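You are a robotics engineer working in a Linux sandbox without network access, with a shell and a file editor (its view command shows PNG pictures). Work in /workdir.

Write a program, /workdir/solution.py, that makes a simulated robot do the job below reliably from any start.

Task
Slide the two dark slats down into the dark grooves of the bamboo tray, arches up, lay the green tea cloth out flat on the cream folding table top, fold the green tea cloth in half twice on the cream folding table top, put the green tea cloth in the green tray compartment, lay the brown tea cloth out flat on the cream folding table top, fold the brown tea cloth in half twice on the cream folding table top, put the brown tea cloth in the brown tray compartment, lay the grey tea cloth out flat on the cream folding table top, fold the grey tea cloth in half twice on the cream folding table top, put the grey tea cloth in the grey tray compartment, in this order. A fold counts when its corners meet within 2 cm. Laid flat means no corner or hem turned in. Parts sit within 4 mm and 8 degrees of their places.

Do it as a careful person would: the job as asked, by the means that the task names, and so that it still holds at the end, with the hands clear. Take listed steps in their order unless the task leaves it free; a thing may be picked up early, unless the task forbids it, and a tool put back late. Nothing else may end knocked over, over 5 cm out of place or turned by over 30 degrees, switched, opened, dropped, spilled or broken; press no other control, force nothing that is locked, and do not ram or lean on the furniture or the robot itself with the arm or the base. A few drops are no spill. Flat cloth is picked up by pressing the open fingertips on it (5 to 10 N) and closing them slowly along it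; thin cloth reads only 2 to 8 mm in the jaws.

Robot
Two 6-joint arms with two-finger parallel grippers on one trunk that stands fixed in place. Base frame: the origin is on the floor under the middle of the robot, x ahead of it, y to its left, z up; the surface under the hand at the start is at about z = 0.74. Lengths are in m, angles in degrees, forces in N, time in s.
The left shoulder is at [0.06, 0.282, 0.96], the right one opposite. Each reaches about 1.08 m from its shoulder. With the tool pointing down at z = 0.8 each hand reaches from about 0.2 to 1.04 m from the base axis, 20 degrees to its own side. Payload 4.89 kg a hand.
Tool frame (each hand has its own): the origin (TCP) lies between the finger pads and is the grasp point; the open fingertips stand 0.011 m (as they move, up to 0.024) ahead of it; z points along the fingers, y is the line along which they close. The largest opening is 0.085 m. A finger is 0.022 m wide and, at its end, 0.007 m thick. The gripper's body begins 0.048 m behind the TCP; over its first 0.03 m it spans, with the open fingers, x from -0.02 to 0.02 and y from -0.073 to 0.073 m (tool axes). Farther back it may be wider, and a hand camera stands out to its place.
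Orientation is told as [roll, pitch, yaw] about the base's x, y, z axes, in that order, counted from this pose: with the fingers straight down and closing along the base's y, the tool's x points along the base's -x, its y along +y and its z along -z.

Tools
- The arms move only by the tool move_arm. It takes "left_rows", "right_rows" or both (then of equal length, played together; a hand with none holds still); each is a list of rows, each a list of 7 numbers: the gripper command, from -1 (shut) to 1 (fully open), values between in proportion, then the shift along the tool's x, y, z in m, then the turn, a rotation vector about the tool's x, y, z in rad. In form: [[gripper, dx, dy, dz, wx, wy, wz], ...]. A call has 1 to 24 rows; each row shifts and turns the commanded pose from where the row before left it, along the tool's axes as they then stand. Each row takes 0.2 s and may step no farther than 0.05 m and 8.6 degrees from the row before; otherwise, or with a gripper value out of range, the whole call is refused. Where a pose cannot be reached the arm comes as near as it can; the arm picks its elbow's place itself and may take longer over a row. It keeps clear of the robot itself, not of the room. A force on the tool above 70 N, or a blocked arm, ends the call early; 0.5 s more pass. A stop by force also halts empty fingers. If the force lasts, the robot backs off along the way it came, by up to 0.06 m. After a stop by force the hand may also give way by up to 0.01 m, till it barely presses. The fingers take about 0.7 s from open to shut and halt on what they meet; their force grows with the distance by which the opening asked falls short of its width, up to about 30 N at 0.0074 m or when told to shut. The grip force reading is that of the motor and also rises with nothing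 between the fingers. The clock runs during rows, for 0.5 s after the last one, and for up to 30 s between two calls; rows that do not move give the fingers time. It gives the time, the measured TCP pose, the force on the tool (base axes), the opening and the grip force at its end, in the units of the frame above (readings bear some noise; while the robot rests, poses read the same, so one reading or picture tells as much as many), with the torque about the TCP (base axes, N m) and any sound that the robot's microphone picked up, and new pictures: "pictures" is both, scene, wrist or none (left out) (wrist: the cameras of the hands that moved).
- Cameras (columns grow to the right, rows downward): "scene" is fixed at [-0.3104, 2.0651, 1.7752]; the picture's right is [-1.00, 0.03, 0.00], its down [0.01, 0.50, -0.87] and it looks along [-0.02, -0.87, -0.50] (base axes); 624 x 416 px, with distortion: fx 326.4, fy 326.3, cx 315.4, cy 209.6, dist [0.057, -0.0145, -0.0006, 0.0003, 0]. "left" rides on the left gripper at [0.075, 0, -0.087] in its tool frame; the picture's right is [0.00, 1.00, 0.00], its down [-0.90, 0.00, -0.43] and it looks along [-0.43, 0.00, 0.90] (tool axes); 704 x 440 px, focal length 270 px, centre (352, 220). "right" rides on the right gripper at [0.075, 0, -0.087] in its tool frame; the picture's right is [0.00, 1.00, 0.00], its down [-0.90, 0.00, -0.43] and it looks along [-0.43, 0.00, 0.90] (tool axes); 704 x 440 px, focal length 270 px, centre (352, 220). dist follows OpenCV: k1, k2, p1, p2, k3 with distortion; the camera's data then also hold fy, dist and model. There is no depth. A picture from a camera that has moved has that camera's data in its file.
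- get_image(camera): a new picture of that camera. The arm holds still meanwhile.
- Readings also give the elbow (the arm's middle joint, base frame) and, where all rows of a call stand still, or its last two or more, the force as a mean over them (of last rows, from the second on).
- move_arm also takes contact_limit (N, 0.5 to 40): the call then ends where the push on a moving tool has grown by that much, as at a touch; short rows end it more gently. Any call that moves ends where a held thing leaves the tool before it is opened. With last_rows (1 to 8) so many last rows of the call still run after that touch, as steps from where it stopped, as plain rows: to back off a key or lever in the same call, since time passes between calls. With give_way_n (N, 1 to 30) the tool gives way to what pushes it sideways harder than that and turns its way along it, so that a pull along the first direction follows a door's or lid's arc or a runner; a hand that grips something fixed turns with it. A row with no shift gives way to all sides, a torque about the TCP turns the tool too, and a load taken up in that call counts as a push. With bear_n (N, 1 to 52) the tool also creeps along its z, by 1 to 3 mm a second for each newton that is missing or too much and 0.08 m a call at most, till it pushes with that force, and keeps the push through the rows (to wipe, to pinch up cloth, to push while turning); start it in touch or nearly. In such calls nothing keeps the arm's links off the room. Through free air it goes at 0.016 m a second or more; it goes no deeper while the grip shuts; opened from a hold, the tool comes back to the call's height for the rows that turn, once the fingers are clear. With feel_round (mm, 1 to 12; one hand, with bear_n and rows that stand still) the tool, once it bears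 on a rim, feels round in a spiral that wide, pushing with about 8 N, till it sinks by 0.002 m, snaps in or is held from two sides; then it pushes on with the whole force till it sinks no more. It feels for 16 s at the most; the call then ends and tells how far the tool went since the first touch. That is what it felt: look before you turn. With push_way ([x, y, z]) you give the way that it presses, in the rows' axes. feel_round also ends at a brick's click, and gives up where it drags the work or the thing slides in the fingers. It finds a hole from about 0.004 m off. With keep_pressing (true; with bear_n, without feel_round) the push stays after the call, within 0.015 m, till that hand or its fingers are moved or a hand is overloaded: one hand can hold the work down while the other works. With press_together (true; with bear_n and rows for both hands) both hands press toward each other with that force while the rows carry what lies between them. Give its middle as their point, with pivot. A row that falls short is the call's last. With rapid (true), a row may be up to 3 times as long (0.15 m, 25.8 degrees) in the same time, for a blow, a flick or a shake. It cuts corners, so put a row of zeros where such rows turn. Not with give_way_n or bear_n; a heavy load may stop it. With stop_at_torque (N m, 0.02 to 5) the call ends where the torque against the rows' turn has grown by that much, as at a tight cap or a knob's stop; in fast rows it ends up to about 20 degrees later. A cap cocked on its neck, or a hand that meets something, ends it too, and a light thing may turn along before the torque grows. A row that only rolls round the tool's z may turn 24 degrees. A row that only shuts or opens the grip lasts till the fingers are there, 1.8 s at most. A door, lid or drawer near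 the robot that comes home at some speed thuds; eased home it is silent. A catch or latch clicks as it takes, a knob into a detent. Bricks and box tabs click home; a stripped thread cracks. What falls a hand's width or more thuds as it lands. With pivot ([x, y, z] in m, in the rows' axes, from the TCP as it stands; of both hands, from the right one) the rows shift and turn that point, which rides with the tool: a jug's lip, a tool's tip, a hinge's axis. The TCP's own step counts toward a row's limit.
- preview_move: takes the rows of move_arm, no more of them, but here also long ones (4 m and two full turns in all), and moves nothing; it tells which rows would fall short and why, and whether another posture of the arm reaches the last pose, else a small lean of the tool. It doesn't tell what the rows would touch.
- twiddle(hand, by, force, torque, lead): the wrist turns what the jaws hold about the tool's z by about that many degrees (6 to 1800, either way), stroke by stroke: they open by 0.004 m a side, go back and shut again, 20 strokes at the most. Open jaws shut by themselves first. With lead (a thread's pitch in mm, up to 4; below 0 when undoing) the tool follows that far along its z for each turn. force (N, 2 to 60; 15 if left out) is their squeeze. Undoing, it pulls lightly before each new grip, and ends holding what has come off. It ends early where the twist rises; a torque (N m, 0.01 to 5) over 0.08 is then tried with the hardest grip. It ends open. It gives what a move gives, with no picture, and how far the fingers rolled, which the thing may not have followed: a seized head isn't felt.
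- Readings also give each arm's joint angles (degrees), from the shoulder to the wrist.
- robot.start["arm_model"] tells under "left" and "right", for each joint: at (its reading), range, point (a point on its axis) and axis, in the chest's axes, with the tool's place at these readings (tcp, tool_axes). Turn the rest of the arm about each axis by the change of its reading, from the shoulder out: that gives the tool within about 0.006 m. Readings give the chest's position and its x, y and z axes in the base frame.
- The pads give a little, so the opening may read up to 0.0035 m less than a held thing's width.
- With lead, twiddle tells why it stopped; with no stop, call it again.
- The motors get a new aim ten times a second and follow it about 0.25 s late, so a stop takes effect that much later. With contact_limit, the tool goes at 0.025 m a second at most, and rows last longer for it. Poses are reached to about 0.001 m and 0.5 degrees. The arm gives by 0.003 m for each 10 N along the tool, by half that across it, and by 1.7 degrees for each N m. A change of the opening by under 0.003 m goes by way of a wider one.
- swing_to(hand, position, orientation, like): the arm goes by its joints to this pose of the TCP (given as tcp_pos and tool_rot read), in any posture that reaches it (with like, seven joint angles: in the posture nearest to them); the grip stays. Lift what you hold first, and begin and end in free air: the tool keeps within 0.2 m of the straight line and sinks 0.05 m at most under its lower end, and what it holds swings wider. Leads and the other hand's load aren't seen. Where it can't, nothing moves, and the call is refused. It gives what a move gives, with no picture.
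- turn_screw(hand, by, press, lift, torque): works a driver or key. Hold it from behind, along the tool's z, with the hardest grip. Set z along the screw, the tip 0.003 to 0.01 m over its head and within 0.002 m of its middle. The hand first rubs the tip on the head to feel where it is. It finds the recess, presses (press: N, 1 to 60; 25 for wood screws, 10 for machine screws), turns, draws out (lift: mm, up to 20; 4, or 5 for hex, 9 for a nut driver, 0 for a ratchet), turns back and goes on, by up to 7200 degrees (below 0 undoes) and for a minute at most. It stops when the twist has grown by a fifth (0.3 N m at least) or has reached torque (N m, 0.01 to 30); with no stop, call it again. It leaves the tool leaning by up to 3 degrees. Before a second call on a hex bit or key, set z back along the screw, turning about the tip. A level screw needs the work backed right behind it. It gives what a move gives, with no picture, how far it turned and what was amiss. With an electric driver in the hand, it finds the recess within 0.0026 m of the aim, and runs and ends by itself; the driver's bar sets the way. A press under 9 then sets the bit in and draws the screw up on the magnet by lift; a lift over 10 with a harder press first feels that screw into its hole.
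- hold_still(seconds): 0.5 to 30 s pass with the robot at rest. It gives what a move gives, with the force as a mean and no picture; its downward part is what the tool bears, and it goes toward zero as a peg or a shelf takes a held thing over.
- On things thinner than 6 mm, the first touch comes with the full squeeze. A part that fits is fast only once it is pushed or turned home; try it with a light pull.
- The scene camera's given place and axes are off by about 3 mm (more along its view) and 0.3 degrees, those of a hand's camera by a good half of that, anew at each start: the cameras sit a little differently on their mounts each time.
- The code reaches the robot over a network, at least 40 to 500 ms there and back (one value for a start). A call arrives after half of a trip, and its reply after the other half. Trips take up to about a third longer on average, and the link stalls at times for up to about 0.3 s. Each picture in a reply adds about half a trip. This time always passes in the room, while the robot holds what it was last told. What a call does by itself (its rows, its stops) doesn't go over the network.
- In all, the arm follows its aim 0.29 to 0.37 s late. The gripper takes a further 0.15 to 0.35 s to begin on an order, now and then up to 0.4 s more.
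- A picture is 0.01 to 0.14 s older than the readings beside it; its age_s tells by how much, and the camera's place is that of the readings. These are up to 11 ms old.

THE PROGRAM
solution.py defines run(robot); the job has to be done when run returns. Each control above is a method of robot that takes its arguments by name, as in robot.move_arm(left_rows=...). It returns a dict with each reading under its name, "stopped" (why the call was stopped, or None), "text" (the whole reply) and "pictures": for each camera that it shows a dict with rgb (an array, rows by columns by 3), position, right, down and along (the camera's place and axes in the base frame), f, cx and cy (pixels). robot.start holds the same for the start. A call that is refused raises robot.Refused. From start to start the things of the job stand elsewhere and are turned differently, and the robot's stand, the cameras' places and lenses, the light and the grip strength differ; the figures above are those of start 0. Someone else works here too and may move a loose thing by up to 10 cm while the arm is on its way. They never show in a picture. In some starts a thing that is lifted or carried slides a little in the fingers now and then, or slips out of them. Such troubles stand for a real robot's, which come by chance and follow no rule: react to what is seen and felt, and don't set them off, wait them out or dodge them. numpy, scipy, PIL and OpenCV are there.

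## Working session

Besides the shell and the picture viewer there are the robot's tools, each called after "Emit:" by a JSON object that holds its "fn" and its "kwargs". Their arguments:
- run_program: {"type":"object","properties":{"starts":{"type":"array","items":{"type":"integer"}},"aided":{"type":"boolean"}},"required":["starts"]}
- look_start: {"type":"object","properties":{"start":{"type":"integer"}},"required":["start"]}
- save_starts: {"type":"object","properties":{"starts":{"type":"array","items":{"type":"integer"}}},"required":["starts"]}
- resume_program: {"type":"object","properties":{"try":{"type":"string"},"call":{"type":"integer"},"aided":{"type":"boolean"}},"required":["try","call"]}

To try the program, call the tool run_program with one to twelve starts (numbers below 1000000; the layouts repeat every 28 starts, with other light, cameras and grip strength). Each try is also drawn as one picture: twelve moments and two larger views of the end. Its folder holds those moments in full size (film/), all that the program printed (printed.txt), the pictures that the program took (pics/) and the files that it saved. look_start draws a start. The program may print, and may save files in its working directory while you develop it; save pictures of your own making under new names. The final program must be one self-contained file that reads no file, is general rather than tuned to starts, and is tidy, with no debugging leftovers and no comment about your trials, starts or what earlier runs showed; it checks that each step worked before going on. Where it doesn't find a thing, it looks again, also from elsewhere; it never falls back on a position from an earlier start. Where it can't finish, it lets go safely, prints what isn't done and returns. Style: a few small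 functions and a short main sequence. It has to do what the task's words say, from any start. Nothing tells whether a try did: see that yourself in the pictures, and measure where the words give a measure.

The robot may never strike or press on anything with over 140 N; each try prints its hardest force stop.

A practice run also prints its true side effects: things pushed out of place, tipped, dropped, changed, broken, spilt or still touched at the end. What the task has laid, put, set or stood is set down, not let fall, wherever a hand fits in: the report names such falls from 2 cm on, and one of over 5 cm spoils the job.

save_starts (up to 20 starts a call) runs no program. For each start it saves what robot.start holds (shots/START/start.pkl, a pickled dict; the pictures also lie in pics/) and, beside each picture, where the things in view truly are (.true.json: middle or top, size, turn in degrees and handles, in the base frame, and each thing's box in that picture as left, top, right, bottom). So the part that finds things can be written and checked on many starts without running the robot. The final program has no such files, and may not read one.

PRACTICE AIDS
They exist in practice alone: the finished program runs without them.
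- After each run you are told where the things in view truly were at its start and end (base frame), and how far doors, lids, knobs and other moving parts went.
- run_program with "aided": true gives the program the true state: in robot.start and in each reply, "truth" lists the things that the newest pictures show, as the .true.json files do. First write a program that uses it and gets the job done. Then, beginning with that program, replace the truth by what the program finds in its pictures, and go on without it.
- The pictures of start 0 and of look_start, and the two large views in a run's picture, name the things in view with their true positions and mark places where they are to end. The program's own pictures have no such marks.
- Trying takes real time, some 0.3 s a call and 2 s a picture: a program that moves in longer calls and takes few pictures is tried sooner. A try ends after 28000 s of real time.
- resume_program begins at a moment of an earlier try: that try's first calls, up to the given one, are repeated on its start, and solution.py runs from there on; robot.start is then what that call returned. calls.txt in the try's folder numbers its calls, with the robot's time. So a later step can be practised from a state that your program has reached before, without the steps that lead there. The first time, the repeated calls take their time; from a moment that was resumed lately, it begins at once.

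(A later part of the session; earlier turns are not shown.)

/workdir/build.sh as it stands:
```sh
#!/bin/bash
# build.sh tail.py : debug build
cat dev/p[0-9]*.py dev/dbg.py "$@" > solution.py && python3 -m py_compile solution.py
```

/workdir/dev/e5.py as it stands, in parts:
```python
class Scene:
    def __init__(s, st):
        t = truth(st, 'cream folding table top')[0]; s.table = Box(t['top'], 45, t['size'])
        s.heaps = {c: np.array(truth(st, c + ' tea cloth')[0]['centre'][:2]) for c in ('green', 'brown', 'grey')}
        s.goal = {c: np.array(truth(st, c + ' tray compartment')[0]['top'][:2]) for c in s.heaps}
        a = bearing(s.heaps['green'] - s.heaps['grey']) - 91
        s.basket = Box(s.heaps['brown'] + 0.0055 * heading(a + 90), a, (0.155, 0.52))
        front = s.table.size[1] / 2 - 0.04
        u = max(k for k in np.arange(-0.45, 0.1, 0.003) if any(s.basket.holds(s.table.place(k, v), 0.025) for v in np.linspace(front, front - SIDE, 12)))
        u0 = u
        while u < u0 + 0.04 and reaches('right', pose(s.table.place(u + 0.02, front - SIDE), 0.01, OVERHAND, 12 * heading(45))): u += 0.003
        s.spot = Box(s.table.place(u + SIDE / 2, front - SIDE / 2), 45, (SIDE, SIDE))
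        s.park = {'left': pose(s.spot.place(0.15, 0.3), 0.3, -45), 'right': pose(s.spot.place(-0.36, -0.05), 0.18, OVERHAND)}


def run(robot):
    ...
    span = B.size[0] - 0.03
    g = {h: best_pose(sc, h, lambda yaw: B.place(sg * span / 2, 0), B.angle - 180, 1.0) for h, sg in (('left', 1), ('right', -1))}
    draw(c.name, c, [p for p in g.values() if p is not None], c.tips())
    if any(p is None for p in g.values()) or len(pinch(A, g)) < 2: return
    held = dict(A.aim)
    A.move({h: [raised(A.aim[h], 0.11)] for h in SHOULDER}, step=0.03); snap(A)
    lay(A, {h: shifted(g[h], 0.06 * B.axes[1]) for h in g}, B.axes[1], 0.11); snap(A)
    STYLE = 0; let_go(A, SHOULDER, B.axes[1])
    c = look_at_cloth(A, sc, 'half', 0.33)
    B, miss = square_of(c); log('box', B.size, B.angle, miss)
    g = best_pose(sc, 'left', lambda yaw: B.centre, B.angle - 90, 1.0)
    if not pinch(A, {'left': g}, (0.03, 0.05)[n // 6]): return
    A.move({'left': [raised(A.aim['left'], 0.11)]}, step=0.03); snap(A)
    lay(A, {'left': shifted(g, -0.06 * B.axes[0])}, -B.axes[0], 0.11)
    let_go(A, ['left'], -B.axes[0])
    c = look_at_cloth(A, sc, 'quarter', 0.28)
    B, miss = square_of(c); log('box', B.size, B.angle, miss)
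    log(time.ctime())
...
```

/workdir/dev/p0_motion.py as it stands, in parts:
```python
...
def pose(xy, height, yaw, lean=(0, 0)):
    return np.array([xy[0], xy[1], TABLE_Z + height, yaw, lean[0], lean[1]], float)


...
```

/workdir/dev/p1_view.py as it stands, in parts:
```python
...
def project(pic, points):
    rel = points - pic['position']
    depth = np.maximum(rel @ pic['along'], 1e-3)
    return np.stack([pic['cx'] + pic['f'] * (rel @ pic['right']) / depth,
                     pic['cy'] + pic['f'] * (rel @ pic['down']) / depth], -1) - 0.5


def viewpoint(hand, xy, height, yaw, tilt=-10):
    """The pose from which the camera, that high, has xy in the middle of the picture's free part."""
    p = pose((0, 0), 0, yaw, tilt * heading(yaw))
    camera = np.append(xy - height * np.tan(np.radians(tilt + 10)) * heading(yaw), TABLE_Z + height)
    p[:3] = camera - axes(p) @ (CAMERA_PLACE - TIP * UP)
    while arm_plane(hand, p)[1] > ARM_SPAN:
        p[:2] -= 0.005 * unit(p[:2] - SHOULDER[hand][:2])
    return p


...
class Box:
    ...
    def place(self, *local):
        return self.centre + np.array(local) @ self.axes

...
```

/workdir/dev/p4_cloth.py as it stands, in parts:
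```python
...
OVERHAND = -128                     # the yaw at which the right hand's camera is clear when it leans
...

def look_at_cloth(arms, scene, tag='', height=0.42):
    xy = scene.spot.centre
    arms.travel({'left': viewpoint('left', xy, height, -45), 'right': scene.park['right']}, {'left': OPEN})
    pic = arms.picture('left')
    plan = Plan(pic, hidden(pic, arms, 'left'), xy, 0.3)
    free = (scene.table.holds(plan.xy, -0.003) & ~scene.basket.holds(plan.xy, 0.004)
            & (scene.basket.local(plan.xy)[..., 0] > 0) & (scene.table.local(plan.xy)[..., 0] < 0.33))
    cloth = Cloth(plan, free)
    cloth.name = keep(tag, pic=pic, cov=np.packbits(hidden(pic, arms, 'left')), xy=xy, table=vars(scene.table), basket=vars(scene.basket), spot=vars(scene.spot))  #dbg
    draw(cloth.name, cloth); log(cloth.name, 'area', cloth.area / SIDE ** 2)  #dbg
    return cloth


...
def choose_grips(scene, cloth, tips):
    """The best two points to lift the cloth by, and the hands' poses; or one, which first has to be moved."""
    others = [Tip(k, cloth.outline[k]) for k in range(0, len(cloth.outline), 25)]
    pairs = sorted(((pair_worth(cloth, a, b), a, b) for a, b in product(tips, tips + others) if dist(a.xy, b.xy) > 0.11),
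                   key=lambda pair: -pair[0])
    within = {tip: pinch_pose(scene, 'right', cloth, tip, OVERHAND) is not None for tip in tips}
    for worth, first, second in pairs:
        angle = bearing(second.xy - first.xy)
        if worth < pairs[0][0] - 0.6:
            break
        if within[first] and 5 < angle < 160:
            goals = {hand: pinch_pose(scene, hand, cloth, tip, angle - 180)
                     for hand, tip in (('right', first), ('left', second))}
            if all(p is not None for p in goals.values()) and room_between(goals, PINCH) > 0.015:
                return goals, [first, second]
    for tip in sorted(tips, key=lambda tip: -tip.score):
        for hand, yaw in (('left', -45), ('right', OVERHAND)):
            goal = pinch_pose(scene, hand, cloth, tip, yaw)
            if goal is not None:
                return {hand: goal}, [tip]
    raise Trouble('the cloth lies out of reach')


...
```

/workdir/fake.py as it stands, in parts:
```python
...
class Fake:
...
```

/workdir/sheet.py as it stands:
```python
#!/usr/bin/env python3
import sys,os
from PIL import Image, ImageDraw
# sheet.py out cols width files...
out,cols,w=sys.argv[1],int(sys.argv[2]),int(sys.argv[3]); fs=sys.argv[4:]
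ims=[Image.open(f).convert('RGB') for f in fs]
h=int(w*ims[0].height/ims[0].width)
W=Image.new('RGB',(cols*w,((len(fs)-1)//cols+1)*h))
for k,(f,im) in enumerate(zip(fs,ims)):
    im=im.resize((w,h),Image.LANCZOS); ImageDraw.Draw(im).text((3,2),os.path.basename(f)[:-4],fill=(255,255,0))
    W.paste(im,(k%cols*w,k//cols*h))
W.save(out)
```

```bash
cd /workdir && sed -i "s/'right': pose(s.spot.place(-0.36, -0.05), 0.18, OVERHAND)/'right': pose((0.6, -0.15), 0.18, OVERHAND)/" dev/e5.py && cat > faketest.py <<'E'
import sys; sys.path.insert(0,'/workdir')
import fake, solution as S, numpy as np, cv2, os, re
st=int(re.search(r'start(\d+)',os.getcwd()).group(1))
CNT=[0]; R=fake.Fake(st); B=S.Scene(R.start).spot
def pic(p):
    im=np.full((440,704,3),160,np.uint8); CNT[0]+=1
    q=lambda pts:S.project(p,np.array([[*B.place(*x),0.742] for x in pts])).astype(np.int32)
    cv2.fillPoly(im,[q([(-.125,-.125),(-.125,.125),(.125,.125),(.125,-.125)])],(60,100,60))
    for v in np.linspace(-.105,.105,5): cv2.fillPoly(im,[q([(-.125,v-.003),(-.125,v+.003),(.125,v+.003),(.125,v-.003)])],(160,160,160))
    if CNT[0]<2: cv2.fillPoly(im,[q([(.04,-.13),(.04,.13),(.13,.13),(.13,-.13)])],(160,160,160))
    elif CNT[0]<7: cv2.fillPoly(im,[q([(.06,.13),(.13,.13),(.13,.03)])],(160,160,160))
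    return im
R.pic=pic
S.run(R)
E
./build.sh dev/e5.py && cd /tmp/start5 && rm -f k0* && time timeout 300 python3 /workdir/faketest.py; cat log.txt | cut -c1-170; for s in 0 7 8 11; do mkdir -p /tmp/start$s; cd /tmp/start$s; timeout 100 python3 /workdir/faketest.py; echo $s; grep -E "take|ROOM|box" log.txt | cut -c1-150; done
```

```text
grey 0.035 1 Mon Dec 21 19:05:40 2026
  #1 t2 n8 2.5/0s L 0.807 0.645 h0.300 y-45 l0 w85.0
  #2 t5 n9 2.7/0s R 0.936 -0.073 h0.110 y-141 l9 w50.0
  #3 t7 n4 1.7/0s R 0.936 -0.073 h0.012 y-141 l7 w50.0
  #4 t8 n1 1.1/0s R 0.936 -0.073 h0.012 y-141 l7 w2.0
  #5 t10 n5 1.9/0s R 0.936 -0.073 h0.232 y-141 l15 w2.0
  #6 t13 n10 2.9/0s R 0.778 0.341 h0.222 y-128 l42 w2.0
  #7 t16 n12 3.3/0s R 0.930 0.189 h0.016 y-128 l42 w2.0
  #8 t17 n1 1.1/0s R 0.930 0.189 h0.016 y-128 l42 w50.0
  #9 t19 n3 1.5/0s L 0.807 0.645 h0.300 y-45 l0 w85.0 R 0.930 0.189 h0.110 y-128 l42 w50.0
  #10 t21 n7 2.3/0s L 0.847 0.304 h0.298 y-45 l10 w85.0 R 0.600 -0.150 h0.180 y-128 l0 w50.0
k001_see area 0.66
box [0.166 0.25 ] 45.0 0.003
take ['right', 'left'] [np.float32(1.0), np.float32(1.0)]
  #12 t23 n7 2.3/0s R 0.906 0.186 h0.070 y-117 l39 w35.0 L 0.759 0.341 h0.070 y-45 l0 w35.0
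  #13 t25 n3 1.5/0s R 0.906 0.186 h0.011 y-117 l39 w35.0 L 0.759 0.341 h0.004 y-45 l0 w35.0
  #14 t29 n14 3.7/0s R 0.906 0.186 h0.011 y-117 l39 w2.0 L 0.759 0.341 h0.004 y-45 l0 w2.0
  #15 t30 n1 1.1/0s R 0.906 0.186 h0.036 y-117 l39 w2.0 L 0.759 0.341 h0.029 y-45 l0 w2.0
pinch {'right': 2.0, 'left': 2.0}
  #16 t34 n16 4.1/0s L 0.984 0.399 h0.270 y-135 l14 w2.0 R 0.833 0.247 h0.270 y-128 l36 w2.0
  #17 t39 n23 5.5/0s L 1.066 0.481 h0.270 y-135 l32 w2.0 R 0.833 0.247 h0.270 y-128 l36 w2.0
span 0.326
  #20 t41 n4 1.7/0s R 0.955 0.139 h0.266 y-128 l45 w2.0 L 1.143 0.371 h0.260 y-135 l56 w2.0
  #21 t45 n16 4.1/0s R 0.767 0.326 h0.009 y-128 l30 w2.0 L 0.998 0.557 h0.004 y-135 l8 w2.0
  #24 t48 n10 2.9/0s L 0.981 0.574 h0.004 y-135 l8 w47.0 R 0.750 0.344 h0.009 y-128 l30 w47.0
  #25 t49 n3 1.5/0s L 0.981 0.574 h0.110 y-135 l8 w47.0 R 0.750 0.344 h0.110 y-128 l30 w47.0
  #26 t52 n8 2.5/0s L 0.847 0.304 h0.298 y-45 l10 w85.0 R 0.600 -0.150 h0.180 y-128 l0 w47.0
k002_see area 0.932
box [0.252 0.25 ] 45.0 0.052
take ['right', 'left'] [np.float32(1.0), np.float32(1.0)]
  #28 t54 n7 2.3/0s R 0.906 0.186 h0.070 y-117 l39 w35.0 L 0.759 0.341 h0.070 y-45 l0 w35.0
  #29 t56 n3 1.5/0s R 0.906 0.186 h0.011 y-117 l39 w35.0 L 0.759 0.341 h0.004 y-45 l0 w35.0
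  #30 t59 n14 3.7/0s R 0.906 0.186 h0.011 y-117 l39 w2.0 L 0.759 0.341 h0.004 y-45 l0 w2.0
  #31 t61 n1 1.1/0s R 0.906 0.186 h0.036 y-117 l39 w2.0 L 0.759 0.341 h0.029 y-45 l0 w2.0
pinch {'right': 2.0, 'left': 2.0}
  #32 t65 n16 4.1/0s L 0.984 0.399 h0.270 y-135 l14 w2.0 R 0.833 0.247 h0.270 y-128 l36 w2.0
  #33 t70 n23 5.5/0s L 1.066 0.481 h0.270 y-135 l32 w2.0 R 0.833 0.247 h0.270 y-128 l36 w2.0
span 0.326
  #36 t72 n4 1.7/0s R 0.955 0.139 h0.266 y-128 l45 w2.0 L 1.143 0.371 h0.260 y-135 l56 w2.0
  #37 t76 n16 4.1/0s R 0.767 0.326 h0.009 y-128 l30 w2.0 L 0.998 0.557 h0.004 y-135 l8 w2.0
  #40 t79 n10 2.9/0s L 0.981 0.574 h0.004 y-135 l8 w47.0 R 0.750 0.344 h0.009 y-128 l30 w47.0
  #41 t80 n3 1.5/0s L 0.981 0.574 h0.110 y-135 l8 w47.0 R 0.750 0.344 h0.110 y-128 l30 w47.0
  #42 t83 n8 2.5/0s L 0.847 0.304 h0.298 y-45 l10 w85.0 R 0.600 -0.150 h0.180 y-128 l0 w47.0
k003_see area 0.977
box [0.252 0.25 ] 45.0 0.042
take ['right', 'left'] [np.float32(1.0), np.float32(1.0)]
  #44 t85 n7 2.3/0s R 0.906 0.186 h0.070 y-117 l39 w35.0 L 0.759 0.341 h0.070 y-45 l0 w35.0
  #45 t87 n3 1.5/0s R 0.906 0.186 h0.011 y-117 l39 w35.0 L 0.759 0.341 h0.004 y-45 l0 w35.0
  #46 t90 n14 3.7/0s R 0.906 0.186 h0.011 y-117 l39 w2.0 L 0.759 0.341 h0.004 y-45 l0 w2.0
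  #47 t91 n1 1.1/0s R 0.906 0.186 h0.036 y-117 l39 w2.0 L 0.759 0.341 h0.029 y-45 l0 w2.0
pinch {'right': 2.0, 'left': 2.0}
  #48 t96 n16 4.1/0s L 0.984 0.399 h0.270 y-135 l14 w2.0 R 0.833 0.247 h0.270 y-128 l36 w2.0
  #49 t101 n23 5.5/0s L 1.066 0.481 h0.270 y-135 l32 w2.0 R 0.833 0.247 h0.270 y-128 l36 w2.0
span 0.326
  #52 t103 n4 1.7/0s R 0.955 0.139 h0.266 y-128 l45 w2.0 L 1.143 0.371 h0.260 y-135 l56 w2.0
  #53 t107 n16 4.1/0s R 0.767 0.326 h0.009 y-128 l30 w2.0 L 0.998 0.557 h0.004 y-135 l8 w2.0
  #56 t110 n10 2.9/0s L 0.981 0.574 h0.004 y-135 l8 w47.0 R 0.750 0.344 h0.009 y-128 l30 w47.0
  #57 t111 n3 1.5/0s L 0.981 0.574 h0.110 y-135 l8 w47.0 R 0.750 0.344 h0.110 y-128 l30 w47.0
  #58 t114 n8 2.5/0s L 0.847 0.304 h0.298 y-45 l10 w85.0 R 0.600 -0.150 h0.180 y-128 l0 w47.0
k004_see area 0.977
box [0.252 0.25 ] 45.0 0.042
take ['right', 'left'] [np.float32(1.0), np.float32(1.0)]
  #60 t116 n7 2.3/0s R 0.906 0.186 h0.070 y-117 l39 w35.0 L 0.759 0.341 h0.070 y-45 l0 w35.0
  #61 t118 n3 1.5/0s R 0.906 0.186 h0.011 y-117 l39 w35.0 L 0.759 0.341 h0.004 y-45 l0 w35.0
  #62 t121 n14 3.7/0s R 0.906 0.186 h0.011 y-117 l39 w2.0 L 0.759 0.341 h0.004 y-45 l0 w2.0
  #63 t122 n1 1.1/0s R 0.906 0.186 h0.036 y-117 l39 w2.0 L 0.759 0.341 h0.029 y-45 l0 w2.0
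pinch {'right': 2.0, 'left': 2.0}
  #64 t126 n16 4.1/0s L 0.984 0.399 h0.270 y-135 l14 w2.0 R 0.833 0.247 h0.270 y-128 l36 w2.0
  #65 t132 n23 5.5/0s L 1.066 0.481 h0.270 y-135 l32 w2.0 R 0.833 0.247 h0.270 y-128 l36 w2.0
span 0.326
  #68 t134 n4 1.7/0s R 0.955 0.139 h0.266 y-128 l45 w2.0 L 1.143 0.371 h0.260 y-135 l56 w2.0
  #69 t138 n16 4.1/0s R 0.767 0.326 h0.009 y-128 l30 w2.0 L 0.998 0.557 h0.004 y-135 l8 w2.0
  #72 t141 n10 2.9/0s L 0.981 0.574 h0.004 y-135 l8 w47.0 R 0.750 0.344 h0.009 y-128 l30 w47.0
  #73 t142 n3 1.5/0s L 0.981 0.574 h0.110 y-135 l8 w47.0 R 0.750 0.344 h0.110 y-128 l30 w47.0
  #74 t145 n8 2.5/0s L 0.847 0.304 h0.298 y-45 l10 w85.0 R 0.600 -0.150 h0.180 y-128 l0 w47.0
k005_see area 0.977
box [0.252 0.25 ] 45.0 0.042
take ['right', 'left'] [np.float32(1.0), np.float32(1.0)]
  #76 t147 n7 2.3/0s R 0.906 0.186 h0.070 y-117 l39 w35.0 L 0.759 0.341 h0.070 y-45 l0 w35.0
  #77 t148 n3 1.5/0s R 0.906 0.186 h0.011 y-117 l39 w35.0 L 0.759 0.341 h0.004 y-45 l0 w35.0
  #78 t152 n14 3.7/0s R 0.906 0.186 h0.011 y-117 l39 w2.0 L 0.759 0.341 h0.004 y-45 l0 w2.0
  #79 t153 n1 1.1/0s R 0.906 0.186 h0.036 y-117 l39 w2.0 L 0.759 0.341 h0.029 y-45 l0 w2.0
pinch {'right': 2.0, 'left': 2.0}
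  #80 t157 n16 4.1/0s L 0.984 0.399 h0.270 y-135 l14 w2.0 R 0.833 0.247 h0.270 y-128 l36 w2.0
  #81 t163 n23 5.5/0s L 1.066 0.481 h0.270 y-135 l32 w2.0 R 0.833 0.247 h0.270 y-128 l36 w2.0
span 0.326
  #84 t164 n4 1.7/0s R 0.955 0.139 h0.266 y-128 l45 w2.0 L 1.143 0.371 h0.260 y-135 l56 w2.0
  #85 t169 n16 4.1/0s R 0.767 0.326 h0.009 y-128 l30 w2.0 L 0.998 0.557 h0.004 y-135 l8 w2.0
  #88 t171 n10 2.9/0s L 0.981 0.574 h0.004 y-135 l8 w47.0 R 0.750 0.344 h0.009 y-128 l30 w47.0
  #89 t173 n3 1.5/0s L 0.981 0.574 h0.110 y-135 l8 w47.0 R 0.750 0.344 h0.110 y-128 l30 w47.0
  #90 t175 n8 2.5/0s L 0.847 0.304 h0.298 y-45 l10 w85.0 R 0.600 -0.150 h0.180 y-128 l0 w47.0
k006_see area 0.977
box [0.252 0.25 ] 45.0 0.042
take ['right', 'left'] [np.float32(1.0), np.float32(1.0)]
  #92 t178 n7 2.3/0s R 0.906 0.186 h0.070 y-117 l39 w35.0 L 0.759 0.341 h0.070 y-45 l0 w35.0
  #93 t179 n3 1.5/0s R 0.906 0.186 h0.011 y-117 l39 w35.0 L 0.759 0.341 h0.004 y-45 l0 w35.0
  #94 t183 n14 3.7/0s R 0.906 0.186 h0.011 y-117 l39 w2.0 L 0.759 0.341 h0.004 y-45 l0 w2.0
  #95 t184 n1 1.1/0s R 0.906 0.186 h0.036 y-117 l39 w2.0 L 0.759 0.341 h0.029 y-45 l0 w2.0
pinch {'right': 2.0, 'left': 2.0}
  #96 t188 n16 4.1/0s L 0.984 0.399 h0.270 y-135 l14 w2.0 R 0.833 0.247 h0.270 y-128 l36 w2.0
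  #97 t194 n23 5.5/0s L 1.066 0.481 h0.270 y-135 l32 w2.0 R 0.833 0.247 h0.270 y-128 l36 w2.0
span 0.326
  #100 t195 n4 1.7/0s R 0.955 0.139 h0.266 y-128 l45 w2.0 L 1.143 0.371 h0.260 y-135 l56 w2.0
  #101 t199 n16 4.1/0s R 0.767 0.326 h0.009 y-128 l30 w2.0 L 0.998 0.557 h0.004 y-135 l8 w2.0
  #104 t202 n10 2.9/0s L 0.981 0.574 h0.004 y-135 l8 w47.0 R 0.750 0.344 h0.009 y-128 l30 w47.0
  #105 t204 n3 1.5/0s L 0.981 0.574 h0.110 y-135 l8 w47.0 R 0.750 0.344 h0.110 y-128 l30 w47.0
  #106 t206 n8 2.5/0s L 0.847 0.304 h0.298 y-45 l10 w85.0 R 0.600 -0.150 h0.180 y-128 l0 w47.0
k007_see area 0.977
box [0.252 0.25 ] 45.0 0.042
take ['right', 'left'] [np.float32(1.0), np.float32(1.0)]
  #108 t209 n7 2.3/0s R 0.906 0.186 h0.070 y-117 l39 w35.0 L 0.759 0.341 h0.070 y-45 l0 w35.0
  #109 t210 n3 1.5/0s R 0.906 0.186 h0.011 y-117 l39 w35.0 L 0.759 0.341 h0.004 y-45 l0 w35.0
  #110 t214 n14 3.7/0s R 0.906 0.186 h0.011 y-117 l39 w2.0 L 0.759 0.341 h0.004 y-45 l0 w2.0
  #111 t215 n1 1.1/0s R 0.906 0.186 h0.036 y-117 l39 w2.0 L 0.759 0.341 h0.029 y-45 l0 w2.0
pinch {'right': 2.0, 'left': 2.0}
  #112 t219 n16 4.1/0s L 0.984 0.399 h0.270 y-135 l14 w2.0 R 0.833 0.247 h0.270 y-128 l36 w2.0
  #113 t225 n23 5.5/0s L 1.066 0.481 h0.270 y-135 l32 w2.0 R 0.833 0.247 h0.270 y-128 l36 w2.0
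span 0.326
  #116 t226 n4 1.7/0s R 0.955 0.139 h0.266 y-128 l45 w2.0 L 1.143 0.371 h0.260 y-135 l56 w2.0
  #117 t230 n16 4.1/0s R 0.767 0.326 h0.009 y-128 l30 w2.0 L 0.998 0.557 h0.004 y-135 l8 w2.0
  #120 t233 n10 2.9/0s L 0.981 0.574 h0.004 y-135 l8 w47.0 R 0.750 0.344 h0.009 y-128 l30 w47.0
  #121 t235 n3 1.5/0s L 0.981 0.574 h0.110 y-135 l8 w47.0 R 0.750 0.344 h0.110 y-128 l30 w47.0
  #122 t237 n8 2.5/0s L 0.847 0.304 h0.298 y-45 l10 w85.0 R 0.600 -0.150 h0.180 y-128 l0 w47.0
k008_see area 0.977
0
box [0.165 0.251] 45.0 0.002
take ['right', 'left'] [np.float32(1.0), np.float32(1.0)]
box [0.252 0.251] 45.0 0.052
take ['right', 'left'] [np.float32(1.0), np.float32(1.0)]
box [0.252 0.251] 45.0 0.009
box [0.251 0.25 ] 45.0 0.014
box [0.25 0.25] 45.0 0.024
7
box [0.167 0.249] 45.0 0.003
take ['right', 'left'] [np.float32(1.0), np.float32(1.0)]
box [0.253 0.249] 45.0 0.052
take ['right', 'left'] [np.float32(1.0), np.float32(1.0)]
box [0.253 0.249] 45.0 0.04
take ['right', 'left'] [np.float32(1.0), np.float32(1.0)]
box [0.253 0.249] 45.0 0.04
take ['right', 'left'] [np.float32(1.0), np.float32(1.0)]
box [0.253 0.249] 45.0 0.04
take ['right', 'left'] [np.float32(1.0), np.float32(1.0)]
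box [0.253 0.249] 45.0 0.04
take ['right', 'left'] [np.float32(1.0), np.float32(1.0)]
box [0.253 0.249] 45.0 0.04
take ['right', 'left'] [np.float32(1.0), np.float32(1.0)]
8
box [0.166 0.252] 45.0 0.002
take ['right', 'left'] [np.float32(1.0), np.float32(1.0)]
box [0.253 0.252] 45.0 0.052
take ['right', 'left'] [np.float32(1.0), np.float32(1.0)]
box [0.253 0.252] 45.0 0.036
take ['right', 'left'] [np.float32(1.0), np.float32(1.0)]
box [0.253 0.252] 45.0 0.036
take ['right', 'left'] [np.float32(1.0), np.float32(1.0)]
box [0.253 0.252] 45.0 0.036
take ['right', 'left'] [np.float32(1.0), np.float32(1.0)]
box [0.253 0.252] 45.0 0.036
take ['right', 'left'] [np.float32(1.0), np.float32(1.0)]
box [0.253 0.252] 45.0 0.036
take ['right', 'left'] [np.float32(1.0), np.float32(1.0)]
11
box [0.165 0.25 ] 45.0 0.002
take ['right', 'left'] [np.float32(1.0), np.float32(1.0)]
box [0.252 0.25 ] 45.0 0.052
take ['right', 'left'] [np.float32(1.0), np.float32(1.0)]
box [0.252 0.25 ] 45.0 0.002
box [0.252 0.251] 45.0 0.002
box [0.252 0.247] 45.0 0.025
real	0m8.937s
user	0m8.622s
sys	0m0.545s
```

```bash
cd /workdir && python3 - <<'E'
s=open('dev/p1_view.py').read()
s=s.replace("def viewpoint(hand, xy, height, yaw, tilt=-10):","def viewpoint(hand, xy, height, yaw, tilt=-10):")
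open('dev/p1_view.py','w').write(s)
s=open('dev/p4_cloth.py').read()
s=s.replace("viewpoint('left', xy, height, -45)","viewpoint('left', xy, height, -135)").replace("tag='', height=0.42","tag='', height=0.44").replace("for hand, yaw in (('left', -45), ('right', OVERHAND))","for hand, yaw in (('left', -110), ('right', OVERHAND))")
open('dev/p4_cloth.py','w').write(s)
s=open('dev/e5.py').read()
s=s.replace("pose(s.spot.place(0.15, 0.3), 0.3, -45)","pose(s.spot.place(0.2, 0.2), 0.3, -135)").replace("'half', 0.33","'half', 0.36").replace("'quarter', 0.28","'quarter', 0.3")
open('dev/e5.py','w').write(s)
E
./build.sh dev/e5.py; for s in 0 5 7 8 11; do mkdir -p /tmp/start$s; cd /tmp/start$s; rm -f k0*; timeout 100 python3 /workdir/faketest.py; echo $s; grep -E "take|ROOM|box" log.txt | cut -c1-150; done; cd /workdir; python3 sheet.py v/a.jpg 4 450 /tmp/start5/k00*.jpg /tmp/start7/k00[123]*.jpg
```

```text
0
box [0.164 0.252] 45.0 0.002
take ['right', 'left'] [np.float32(1.0), np.float32(1.0)]
box [0.25  0.252] 45.0 0.051
take ['right', 'left'] [np.float32(1.0), np.float32(1.0)]
box [0.25  0.252] 45.0 0.002
box [0.25 0.25] 45.0 0.002
box [0.25 0.25] 45.0 0.009
5
box [0.164 0.252] 45.0 0.002
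take ['right', 'left'] [np.float32(1.0), np.float32(1.0)]
box [0.25  0.252] 45.0 0.051
take ['right', 'left'] [np.float32(1.0), np.float32(1.0)]
box [0.25  0.252] 45.0 0.002
box [0.25 0.25] 45.0 0.002
box [0.25 0.25] 45.0 0.009
7
box [0.164 0.252] 45.0 0.002
take ['right', 'left'] [np.float32(1.0), np.float32(1.0)]
box [0.25  0.252] 45.0 0.051
take ['right', 'left'] [np.float32(1.0), np.float32(1.0)]
box [0.25  0.252] 45.0 0.002
box [0.25 0.25] 45.0 0.002
box [0.25 0.25] 45.0 0.009
8
box [0.164 0.252] 45.0 0.002
take ['right', 'left'] [np.float32(1.0), np.float32(1.0)]
box [0.25  0.252] 45.0 0.051
take ['right', 'left'] [np.float32(1.0), np.float32(1.0)]
box [0.25  0.252] 45.0 0.002
box [0.25 0.25] 45.0 0.002
box [0.25 0.25] 45.0 0.009
11
box [0.164 0.252] 45.0 0.002
take ['right', 'left'] [np.float32(1.0), np.float32(1.0)]
box [0.25  0.252] 45.0 0.051
take ['right', 'left'] [np.float32(1.0), np.float32(1.0)]
box [0.25  0.252] 45.0 0.002
box [0.25 0.25] 45.0 0.002
box [0.25 0.25] 45.0 0.009
```

View /workdir/v/a.jpg

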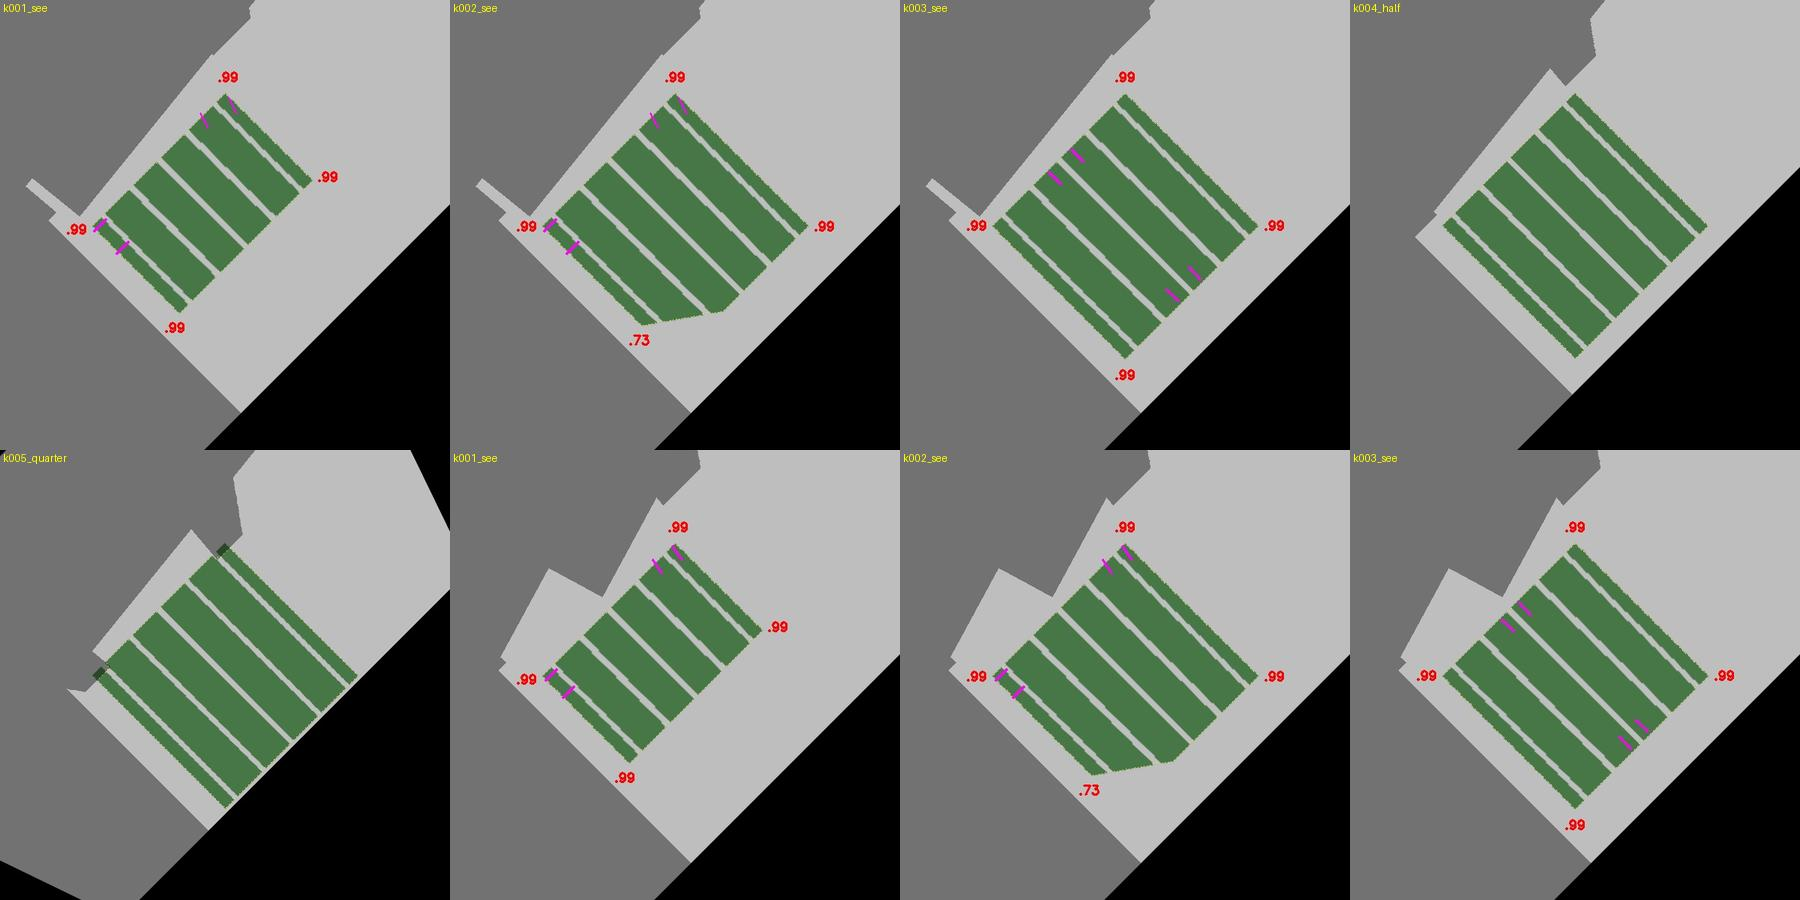

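```bash
cd /workdir && sed -i "s/viewpoint('left', xy, height, -135)/viewpoint('left', xy + 0.025 * scene.spot.axes[0], height, -135)/; s/tag='', height=0.44/tag='', height=0.46/" dev/p4_cloth.py && ./build.sh dev/e5.py && cd /tmp/start5 && timeout 100 python3 /workdir/faketest.py && tail -3 log.txt
```

```text
k005_quarter area 0.983
box [0.251 0.251] 45.0 0.025
Mon Dec 21 19:07:20 2026
```

Emit:
{"fn": "run_program", "kwargs": {"starts": [0,1,2,3,4,5,6,7,8,9,10,11], "aided": true}}

```text
start 0: the program ran to its end; ended at 218 s after 103 calls; force stops 0; side effects: none; picture: runs/007_start0/film.png
truly, at the start (base frame, m): bamboo tray middle [0.651, -0.229, 0.756], turned -135.0 degrees; dark slat middle [0.419, 0.003, 0.765], turned -135.0 degrees; dark slat middle [0.447, -0.025, 0.765], turned -135.0 degrees; green tea cloth middle [0.67, 0.042, 0.758]; cream folding table top top [0.992, 0.152, 0.74], turned -135.0 degrees; green tray compartment top [0.534, -0.112, 0.747], turned -135.0 degrees; brown tea cloth middle [0.787, -0.087, 0.758]; brown tray compartment top [0.651, -0.229, 0.747], turned -135.0 degrees; grey tea cloth middle [0.904, -0.209, 0.761]; grey tray compartment top [0.767, -0.346, 0.747], turned -135.0 degrees; narrow basket middle [0.785, -0.081, 0.757], turned -137.0 degrees
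truly, at the end (base frame, m): bamboo tray middle [0.651, -0.229, 0.756], turned -135.0 degrees; dark slat middle [0.419, 0.003, 0.765], turned -135.0 degrees; dark slat middle [0.447, -0.025, 0.765], turned -135.0 degrees; green tea cloth middle [0.844, 0.284, 0.744]; cream folding table top top [0.992, 0.152, 0.74], turned -135.0 degrees; green tray compartment top [0.534, -0.112, 0.747], turned -135.0 degrees; brown tea cloth middle [0.787, -0.087, 0.758]; brown tray compartment top [0.651, -0.229, 0.747], turned -135.0 degrees; grey tea cloth middle [0.904, -0.209, 0.761]; grey tray compartment top [0.767, -0.346, 0.747], turned -135.0 degrees; narrow basket middle [0.785, -0.081, 0.757], turned -137.0 degrees

start 1: the program ran to its end; ended at 145 s after 75 calls; force stops 0; side effects: tc brown is still touched; picture: runs/007_start1/film.png
truly, at the start (base frame, m): bamboo tray middle [0.577, -0.172, 0.756], turned -134.0 degrees; dark slat middle [0.336, 0.093, 0.761], turned -137.0 degrees; dark slat middle [0.376, 0.045, 0.765], turned -135.0 degrees; green tea cloth middle [0.625, 0.111, 0.758]; cream folding table top top [0.922, 0.223, 0.74], turned -135.0 degrees; green tray compartment top [0.458, -0.057, 0.747], turned -134.0 degrees; brown tea cloth middle [0.766, 0.008, 0.758]; brown tray compartment top [0.577, -0.172, 0.747], turned -134.0 degrees; grey tea cloth middle [0.905, -0.088, 0.761]; grey tray compartment top [0.695, -0.287, 0.747], turned -134.0 degrees; narrow basket middle [0.763, 0.013, 0.757], turned -126.0 degrees
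truly, at the end (base frame, m): bamboo tray middle [0.577, -0.172, 0.756], turned -134.0 degrees; dark slat middle [0.336, 0.093, 0.761], turned -137.0 degrees; dark slat middle [0.376, 0.045, 0.765], turned -135.0 degrees; green tea cloth middle [0.625, 0.111, 0.758]; cream folding table top top [0.922, 0.223, 0.74], turned -135.0 degrees; green tray compartment top [0.458, -0.057, 0.747], turned -134.0 degrees; brown tea cloth middle [0.811, 0.329, 0.746]; brown tray compartment top [0.577, -0.172, 0.747], turned -134.0 degrees; grey tea cloth middle [0.905, -0.088, 0.761]; grey tray compartment top [0.695, -0.287, 0.747], turned -134.0 degrees; narrow basket middle [0.763, 0.013, 0.757], turned -126.0 degrees; folded teal t-shirt middle [1.176, 0.645, 0.769], turned -134.0 degrees; folded teal t-shirt middle [1.183, 0.644, 0.749], turned -136.0 degrees

start 2: the program ran to its end; ended at 232 s after 112 calls; force stops 0; side effects: none; picture: runs/007_start2/film.png
truly, at the start (base frame, m): bamboo tray middle [0.608, -0.208, 0.756], turned -135.0 degrees; dark slat middle [0.383, 0.038, 0.765], turned -135.0 degrees; dark slat middle [0.412, 0.01, 0.765], turned -135.0 degrees; green tea cloth middle [0.646, 0.032, 0.758]; cream folding table top top [0.957, 0.188, 0.74], turned -135.0 degrees; green tray compartment top [0.491, -0.092, 0.747], turned -135.0 degrees; brown tea cloth middle [0.784, -0.073, 0.758]; brown tray compartment top [0.608, -0.208, 0.747], turned -135.0 degrees; grey tea cloth middle [0.922, -0.172, 0.761]; grey tray compartment top [0.725, -0.325, 0.747], turned -135.0 degrees; narrow basket middle [0.781, -0.068, 0.757], turned -127.0 degrees
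truly, at the end (base frame, m): bamboo tray middle [0.608, -0.208, 0.756], turned -135.0 degrees; dark slat middle [0.383, 0.038, 0.765], turned -135.0 degrees; dark slat middle [0.412, 0.01, 0.765], turned -135.0 degrees; green tea cloth middle [0.646, 0.032, 0.758]; cream folding table top top [0.957, 0.188, 0.74], turned -135.0 degrees; green tray compartment top [0.491, -0.092, 0.747], turned -135.0 degrees; brown tea cloth middle [0.784, -0.073, 0.758]; brown tray compartment top [0.608, -0.208, 0.747], turned -135.0 degrees; grey tea cloth middle [0.774, 0.306, 0.744]; grey tray compartment top [0.725, -0.325, 0.747], turned -135.0 degrees; narrow basket middle [0.781, -0.068, 0.757], turned -127.0 degrees

start 3: the program ran to its end; ended at 241 s after 103 calls; force stops 0; side effects: none; picture: runs/007_start3/film.png
truly, at the start (base frame, m): bamboo tray middle [0.628, -0.225, 0.756], turned 45.0 degrees; dark slat middle [0.448, -0.021, 0.761], turned -135.0 degrees; dark slat middle [0.412, 0.01, 0.765], turned -135.0 degrees; green tea cloth middle [0.734, 0.107, 0.758]; cream folding table top top [0.957, 0.188, 0.74], turned -135.0 degrees; green tray compartment top [0.745, -0.341, 0.747], turned 45.0 degrees; brown tea cloth middle [0.847, -0.025, 0.758]; brown tray compartment top [0.628, -0.225, 0.747], turned 45.0 degrees; grey tea cloth middle [0.961, -0.15, 0.761]; grey tray compartment top [0.51, -0.109, 0.747], turned 45.0 degrees
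truly, at the end (base frame, m): bamboo tray middle [0.628, -0.225, 0.756], turned 45.0 degrees; dark slat middle [0.448, -0.021, 0.761], turned -135.0 degrees; dark slat middle [0.412, 0.01, 0.765], turned -135.0 degrees; green tea cloth middle [0.871, 0.2, 0.748]; cream folding table top top [0.957, 0.188, 0.74], turned -135.0 degrees; green tray compartment top [0.745, -0.341, 0.747], turned 45.0 degrees; brown tea cloth middle [0.847, -0.025, 0.758]; brown tray compartment top [0.628, -0.225, 0.747], turned 45.0 degrees; grey tea cloth middle [0.961, -0.15, 0.761]; grey tray compartment top [0.51, -0.109, 0.747], turned 45.0 degrees; narrow basket middle [0.846, -0.019, 0.757], turned -139.0 degrees

start 4: the program ran to its end; ended at 220 s after 120 calls; force stops 0; side effects: none; picture: runs/007_start4/film.png
truly, at the start (base frame, m): bamboo tray middle [0.655, -0.245, 0.756], turned -136.0 degrees; dark slat middle [0.419, 0.003, 0.765], turned -135.0 degrees; dark slat middle [0.447, -0.025, 0.765], turned -135.0 degrees; green tea cloth middle [0.692, 0.057, 0.758]; cream folding table top top [0.992, 0.152, 0.74], turned -135.0 degrees; green tray compartment top [0.54, -0.127, 0.747], turned -136.0 degrees; brown tea cloth middle [0.803, -0.077, 0.758]; brown tray compartment top [0.655, -0.245, 0.747], turned -136.0 degrees; grey tea cloth middle [0.914, -0.205, 0.761]; grey tray compartment top [0.769, -0.364, 0.747], turned -136.0 degrees; narrow basket middle [0.801, -0.071, 0.757], turned -140.0 degrees
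truly, at the end (base frame, m): bamboo tray middle [0.655, -0.245, 0.756], turned -136.0 degrees; dark slat middle [0.419, 0.003, 0.765], turned -135.0 degrees; dark slat middle [0.447, -0.025, 0.765], turned -135.0 degrees; green tea cloth middle [0.692, 0.057, 0.758]; cream folding table top top [0.992, 0.152, 0.74], turned -135.0 degrees; green tray compartment top [0.54, -0.127, 0.747], turned -136.0 degrees; brown tea cloth middle [0.856, 0.284, 0.747]; brown tray compartment top [0.655, -0.245, 0.747], turned -136.0 degrees; grey tea cloth middle [0.914, -0.205, 0.761]; grey tray compartment top [0.769, -0.364, 0.747], turned -136.0 degrees; narrow basket middle [0.801, -0.071, 0.757], turned -140.0 degrees

start 5: the program ran to its end; ended at 240 s after 123 calls; force stops 0; side effects: none; picture: runs/007_start5/film.png
truly, at the start (base frame, m): bamboo tray middle [0.683, -0.207, 0.756], turned -135.0 degrees; dark slat middle [0.442, 0.061, 0.761], turned -137.0 degrees; dark slat middle [0.482, 0.01, 0.765], turned -135.0 degrees; green tea cloth middle [0.715, 0.19, 0.758]; cream folding table top top [1.028, 0.188, 0.74], turned -135.0 degrees; green tray compartment top [0.566, -0.091, 0.747], turned -135.0 degrees; brown tea cloth middle [0.825, 0.055, 0.758]; brown tray compartment top [0.683, -0.207, 0.747], turned -135.0 degrees; grey tea cloth middle [0.936, -0.073, 0.761]; grey tray compartment top [0.8, -0.323, 0.747], turned -135.0 degrees; narrow basket middle [0.824, 0.061, 0.757], turned -140.0 degrees
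truly, at the end (base frame, m): bamboo tray middle [0.683, -0.207, 0.756], turned -135.0 degrees; dark slat middle [0.442, 0.061, 0.761], turned -137.0 degrees; dark slat middle [0.482, 0.01, 0.765], turned -135.0 degrees; green tea cloth middle [0.715, 0.19, 0.758]; cream folding table top top [1.028, 0.188, 0.74], turned -135.0 degrees; green tray compartment top [0.566, -0.091, 0.747], turned -135.0 degrees; brown tea cloth middle [0.825, 0.055, 0.758]; brown tray compartment top [0.683, -0.207, 0.747], turned -135.0 degrees; grey tea cloth middle [0.973, 0.255, 0.749]; grey tray compartment top [0.8, -0.323, 0.747], turned -135.0 degrees; narrow basket middle [0.824, 0.061, 0.757], turned -140.0 degrees

start 6: the program ran to its end; ended at 185 s after 91 calls; force stops 0; side effects: none; picture: runs/007_start6/film.png
truly, at the start (base frame, m): bamboo tray middle [0.647, -0.238, 0.756], turned -136.0 degrees; dark slat middle [0.39, 0.009, 0.761], turned -136.0 degrees; dark slat middle [0.447, -0.025, 0.765], turned -135.0 degrees; green tea cloth middle [0.593, 0.088, 0.758]; cream folding table top top [0.992, 0.152, 0.74], turned -135.0 degrees; green tray compartment top [0.532, -0.12, 0.747], turned -136.0 degrees; brown tea cloth middle [0.723, -0.027, 0.758]; brown tray compartment top [0.647, -0.238, 0.747], turned -136.0 degrees; grey tea cloth middle [0.853, -0.136, 0.761]; grey tray compartment top [0.762, -0.356, 0.747], turned -136.0 degrees; narrow basket middle [0.721, -0.022, 0.757], turned -131.0 degrees
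truly, at the end (base frame, m): bamboo tray middle [0.647, -0.238, 0.756], turned -136.0 degrees; dark slat middle [0.39, 0.009, 0.761], turned -136.0 degrees; dark slat middle [0.447, -0.025, 0.765], turned -135.0 degrees; green tea cloth middle [0.805, 0.263, 0.753]; cream folding table top top [0.992, 0.152, 0.74], turned -135.0 degrees; green tray compartment top [0.532, -0.12, 0.747], turned -136.0 degrees; brown tea cloth middle [0.723, -0.027, 0.758]; brown tray compartment top [0.647, -0.238, 0.747], turned -136.0 degrees; grey tea cloth middle [0.853, -0.136, 0.761]; grey tray compartment top [0.762, -0.356, 0.747], turned -136.0 degrees; narrow basket middle [0.721, -0.022, 0.757], turned -131.0 degrees

start 7: the program ran to its end; ended at 238 s after 108 calls; force stops 0; side effects: none; picture: runs/007_start7/film.png
truly, at the start (base frame, m): bamboo tray middle [0.634, -0.222, 0.756], turned -134.0 degrees; dark slat middle [0.419, 0.003, 0.765], turned -135.0 degrees; dark slat middle [0.455, -0.018, 0.765], turned -135.0 degrees; green tea cloth middle [0.781, 0.092, 0.758]; cream folding table top top [0.992, 0.152, 0.74], turned -135.0 degrees; green tray compartment top [0.516, -0.106, 0.747], turned -134.0 degrees; brown tea cloth middle [0.864, -0.061, 0.758]; brown tray compartment top [0.634, -0.222, 0.747], turned -134.0 degrees; grey tea cloth middle [0.95, -0.207, 0.761]; grey tray compartment top [0.752, -0.338, 0.747], turned -134.0 degrees
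truly, at the end (base frame, m): bamboo tray middle [0.634, -0.222, 0.756], turned -134.0 degrees; dark slat middle [0.419, 0.003, 0.765], turned -135.0 degrees; dark slat middle [0.455, -0.018, 0.765], turned -135.0 degrees; green tea cloth middle [0.781, 0.092, 0.758]; cream folding table top top [0.992, 0.152, 0.74], turned -135.0 degrees; green tray compartment top [0.516, -0.106, 0.747], turned -134.0 degrees; brown tea cloth middle [0.915, 0.266, 0.752]; brown tray compartment top [0.634, -0.222, 0.747], turned -134.0 degrees; grey tea cloth middle [0.95, -0.207, 0.761]; grey tray compartment top [0.752, -0.338, 0.747], turned -134.0 degrees; narrow basket middle [0.864, -0.055, 0.757], turned -151.0 degrees

start 8: the program ran to its end; ended at 235 s after 115 calls; force stops 0; side effects: none; picture: runs/007_start8/film.png
truly, at the start (base frame, m): bamboo tray middle [0.649, -0.233, 0.756], turned -135.0 degrees; dark slat middle [0.419, 0.003, 0.765], turned -135.0 degrees; dark slat middle [0.447, -0.025, 0.765], turned -135.0 degrees; green tea cloth middle [0.709, 0.145, 0.758]; cream folding table top top [0.992, 0.152, 0.74], turned -135.0 degrees; green tray compartment top [0.532, -0.117, 0.747], turned -135.0 degrees; brown tea cloth middle [0.803, -0.002, 0.758]; brown tray compartment top [0.649, -0.233, 0.747], turned -135.0 degrees; grey tea cloth middle [0.898, -0.142, 0.761]; grey tray compartment top [0.766, -0.349, 0.747], turned -135.0 degrees; narrow basket middle [0.802, 0.004, 0.757], turned -147.0 degrees
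truly, at the end (base frame, m): bamboo tray middle [0.649, -0.233, 0.756], turned -135.0 degrees; dark slat middle [0.419, 0.003, 0.765], turned -135.0 degrees; dark slat middle [0.447, -0.025, 0.765], turned -135.0 degrees; green tea cloth middle [0.709, 0.144, 0.758]; cream folding table top top [0.992, 0.152, 0.74], turned -135.0 degrees; green tray compartment top [0.532, -0.117, 0.747], turned -135.0 degrees; brown tea cloth middle [0.803, -0.002, 0.758]; brown tray compartment top [0.649, -0.233, 0.747], turned -135.0 degrees; grey tea cloth middle [0.882, 0.33, 0.743]; grey tray compartment top [0.766, -0.349, 0.747], turned -135.0 degrees; narrow basket middle [0.802, 0.004, 0.757], turned -147.0 degrees

start 9: the program ran to its end; ended at 192 s after 83 calls; force stops 0; side effects: none; picture: runs/007_start9/film.png
truly, at the start (base frame, m): bamboo tray middle [0.658, -0.169, 0.756], turned -135.0 degrees; dark slat middle [0.397, 0.09, 0.761], turned -134.0 degrees; dark slat middle [0.461, 0.024, 0.761], turned -137.0 degrees; green tea cloth middle [0.705, 0.09, 0.758]; cream folding table top top [0.992, 0.223, 0.74], turned -135.0 degrees; green tray compartment top [0.542, -0.053, 0.747], turned -135.0 degrees; brown tea cloth middle [0.819, -0.043, 0.758]; brown tray compartment top [0.658, -0.169, 0.747], turned -135.0 degrees; grey tea cloth middle [0.932, -0.168, 0.761]; grey tray compartment top [0.775, -0.286, 0.747], turned -135.0 degrees; narrow basket middle [0.817, -0.037, 0.757], turned -139.0 degrees
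truly, at the end (base frame, m): bamboo tray middle [0.658, -0.169, 0.756], turned -135.0 degrees; dark slat middle [0.397, 0.09, 0.761], turned -134.0 degrees; dark slat middle [0.461, 0.024, 0.761], turned -137.0 degrees; green tea cloth middle [0.812, 0.352, 0.753]; cream folding table top top [0.992, 0.223, 0.74], turned -135.0 degrees; green tray compartment top [0.542, -0.053, 0.747], turned -135.0 degrees; brown tea cloth middle [0.818, -0.043, 0.758]; brown tray compartment top [0.658, -0.169, 0.747], turned -135.0 degrees; grey tea cloth middle [0.932, -0.168, 0.761]; grey tray compartment top [0.775, -0.286, 0.747], turned -135.0 degrees; narrow basket middle [0.817, -0.037, 0.757], turned -139.0 degrees

start 10: the program ran to its end; ended at 226 s after 112 calls; force stops 0; side effects: none; picture: runs/007_start10/film.png
truly, at the start (base frame, m): bamboo tray middle [0.633, -0.227, 0.756], turned -136.0 degrees; dark slat middle [0.419, 0.003, 0.765], turned -135.0 degrees; dark slat middle [0.447, -0.025, 0.765], turned -135.0 degrees; green tea cloth middle [0.675, 0.103, 0.758]; cream folding table top top [0.992, 0.152, 0.74], turned -135.0 degrees; green tray compartment top [0.518, -0.109, 0.747], turned -136.0 degrees; brown tea cloth middle [0.821, 0.008, 0.758]; brown tray compartment top [0.633, -0.227, 0.747], turned -136.0 degrees; grey tea cloth middle [0.965, -0.08, 0.761]; grey tray compartment top [0.748, -0.345, 0.747], turned -136.0 degrees; narrow basket middle [0.818, 0.013, 0.757], turned -123.0 degrees
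truly, at the end (base frame, m): bamboo tray middle [0.633, -0.227, 0.756], turned -136.0 degrees; dark slat middle [0.419, 0.003, 0.765], turned -135.0 degrees; dark slat middle [0.447, -0.025, 0.765], turned -135.0 degrees; green tea cloth middle [0.675, 0.103, 0.758]; cream folding table top top [0.992, 0.152, 0.74], turned -135.0 degrees; green tray compartment top [0.518, -0.109, 0.747], turned -136.0 degrees; brown tea cloth middle [0.907, 0.192, 0.748]; brown tray compartment top [0.633, -0.227, 0.747], turned -136.0 degrees; grey tea cloth middle [0.965, -0.08, 0.761]; grey tray compartment top [0.748, -0.345, 0.747], turned -136.0 degrees; narrow basket middle [0.818, 0.013, 0.757], turned -123.0 degrees

start 11: the program ran to its end; ended at 219 s after 103 calls; force stops 0; side effects: none; picture: runs/007_start11/film.png
truly, at the start (base frame, m): bamboo tray middle [0.591, -0.171, 0.756], turned -135.0 degrees; dark slat middle [0.348, 0.074, 0.765], turned -135.0 degrees; dark slat middle [0.376, 0.045, 0.765], turned -135.0 degrees; green tea cloth middle [0.623, 0.243, 0.758]; cream folding table top top [0.922, 0.223, 0.74], turned -135.0 degrees; green tray compartment top [0.475, -0.055, 0.747], turned -135.0 degrees; brown tea cloth middle [0.72, 0.098, 0.758]; brown tray compartment top [0.591, -0.171, 0.747], turned -135.0 degrees; grey tea cloth middle [0.818, -0.04, 0.761]; grey tray compartment top [0.708, -0.288, 0.747], turned -135.0 degrees; narrow basket middle [0.719, 0.104, 0.757], turned -146.0 degrees
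truly, at the end (base frame, m): bamboo tray middle [0.591, -0.171, 0.756], turned -135.0 degrees; dark slat middle [0.348, 0.074, 0.765], turned -135.0 degrees; dark slat middle [0.376, 0.045, 0.765], turned -135.0 degrees; green tea cloth middle [0.623, 0.243, 0.758]; cream folding table top top [0.922, 0.223, 0.74], turned -135.0 degrees; green tray compartment top [0.475, -0.055, 0.747], turned -135.0 degrees; brown tea cloth middle [0.72, 0.098, 0.758]; brown tray compartment top [0.591, -0.171, 0.747], turned -135.0 degrees; grey tea cloth middle [0.801, 0.414, 0.745]; grey tray compartment top [0.708, -0.288, 0.747], turned -135.0 degrees; narrow basket middle [0.719, 0.104, 0.757], turned -146.0 degrees
```

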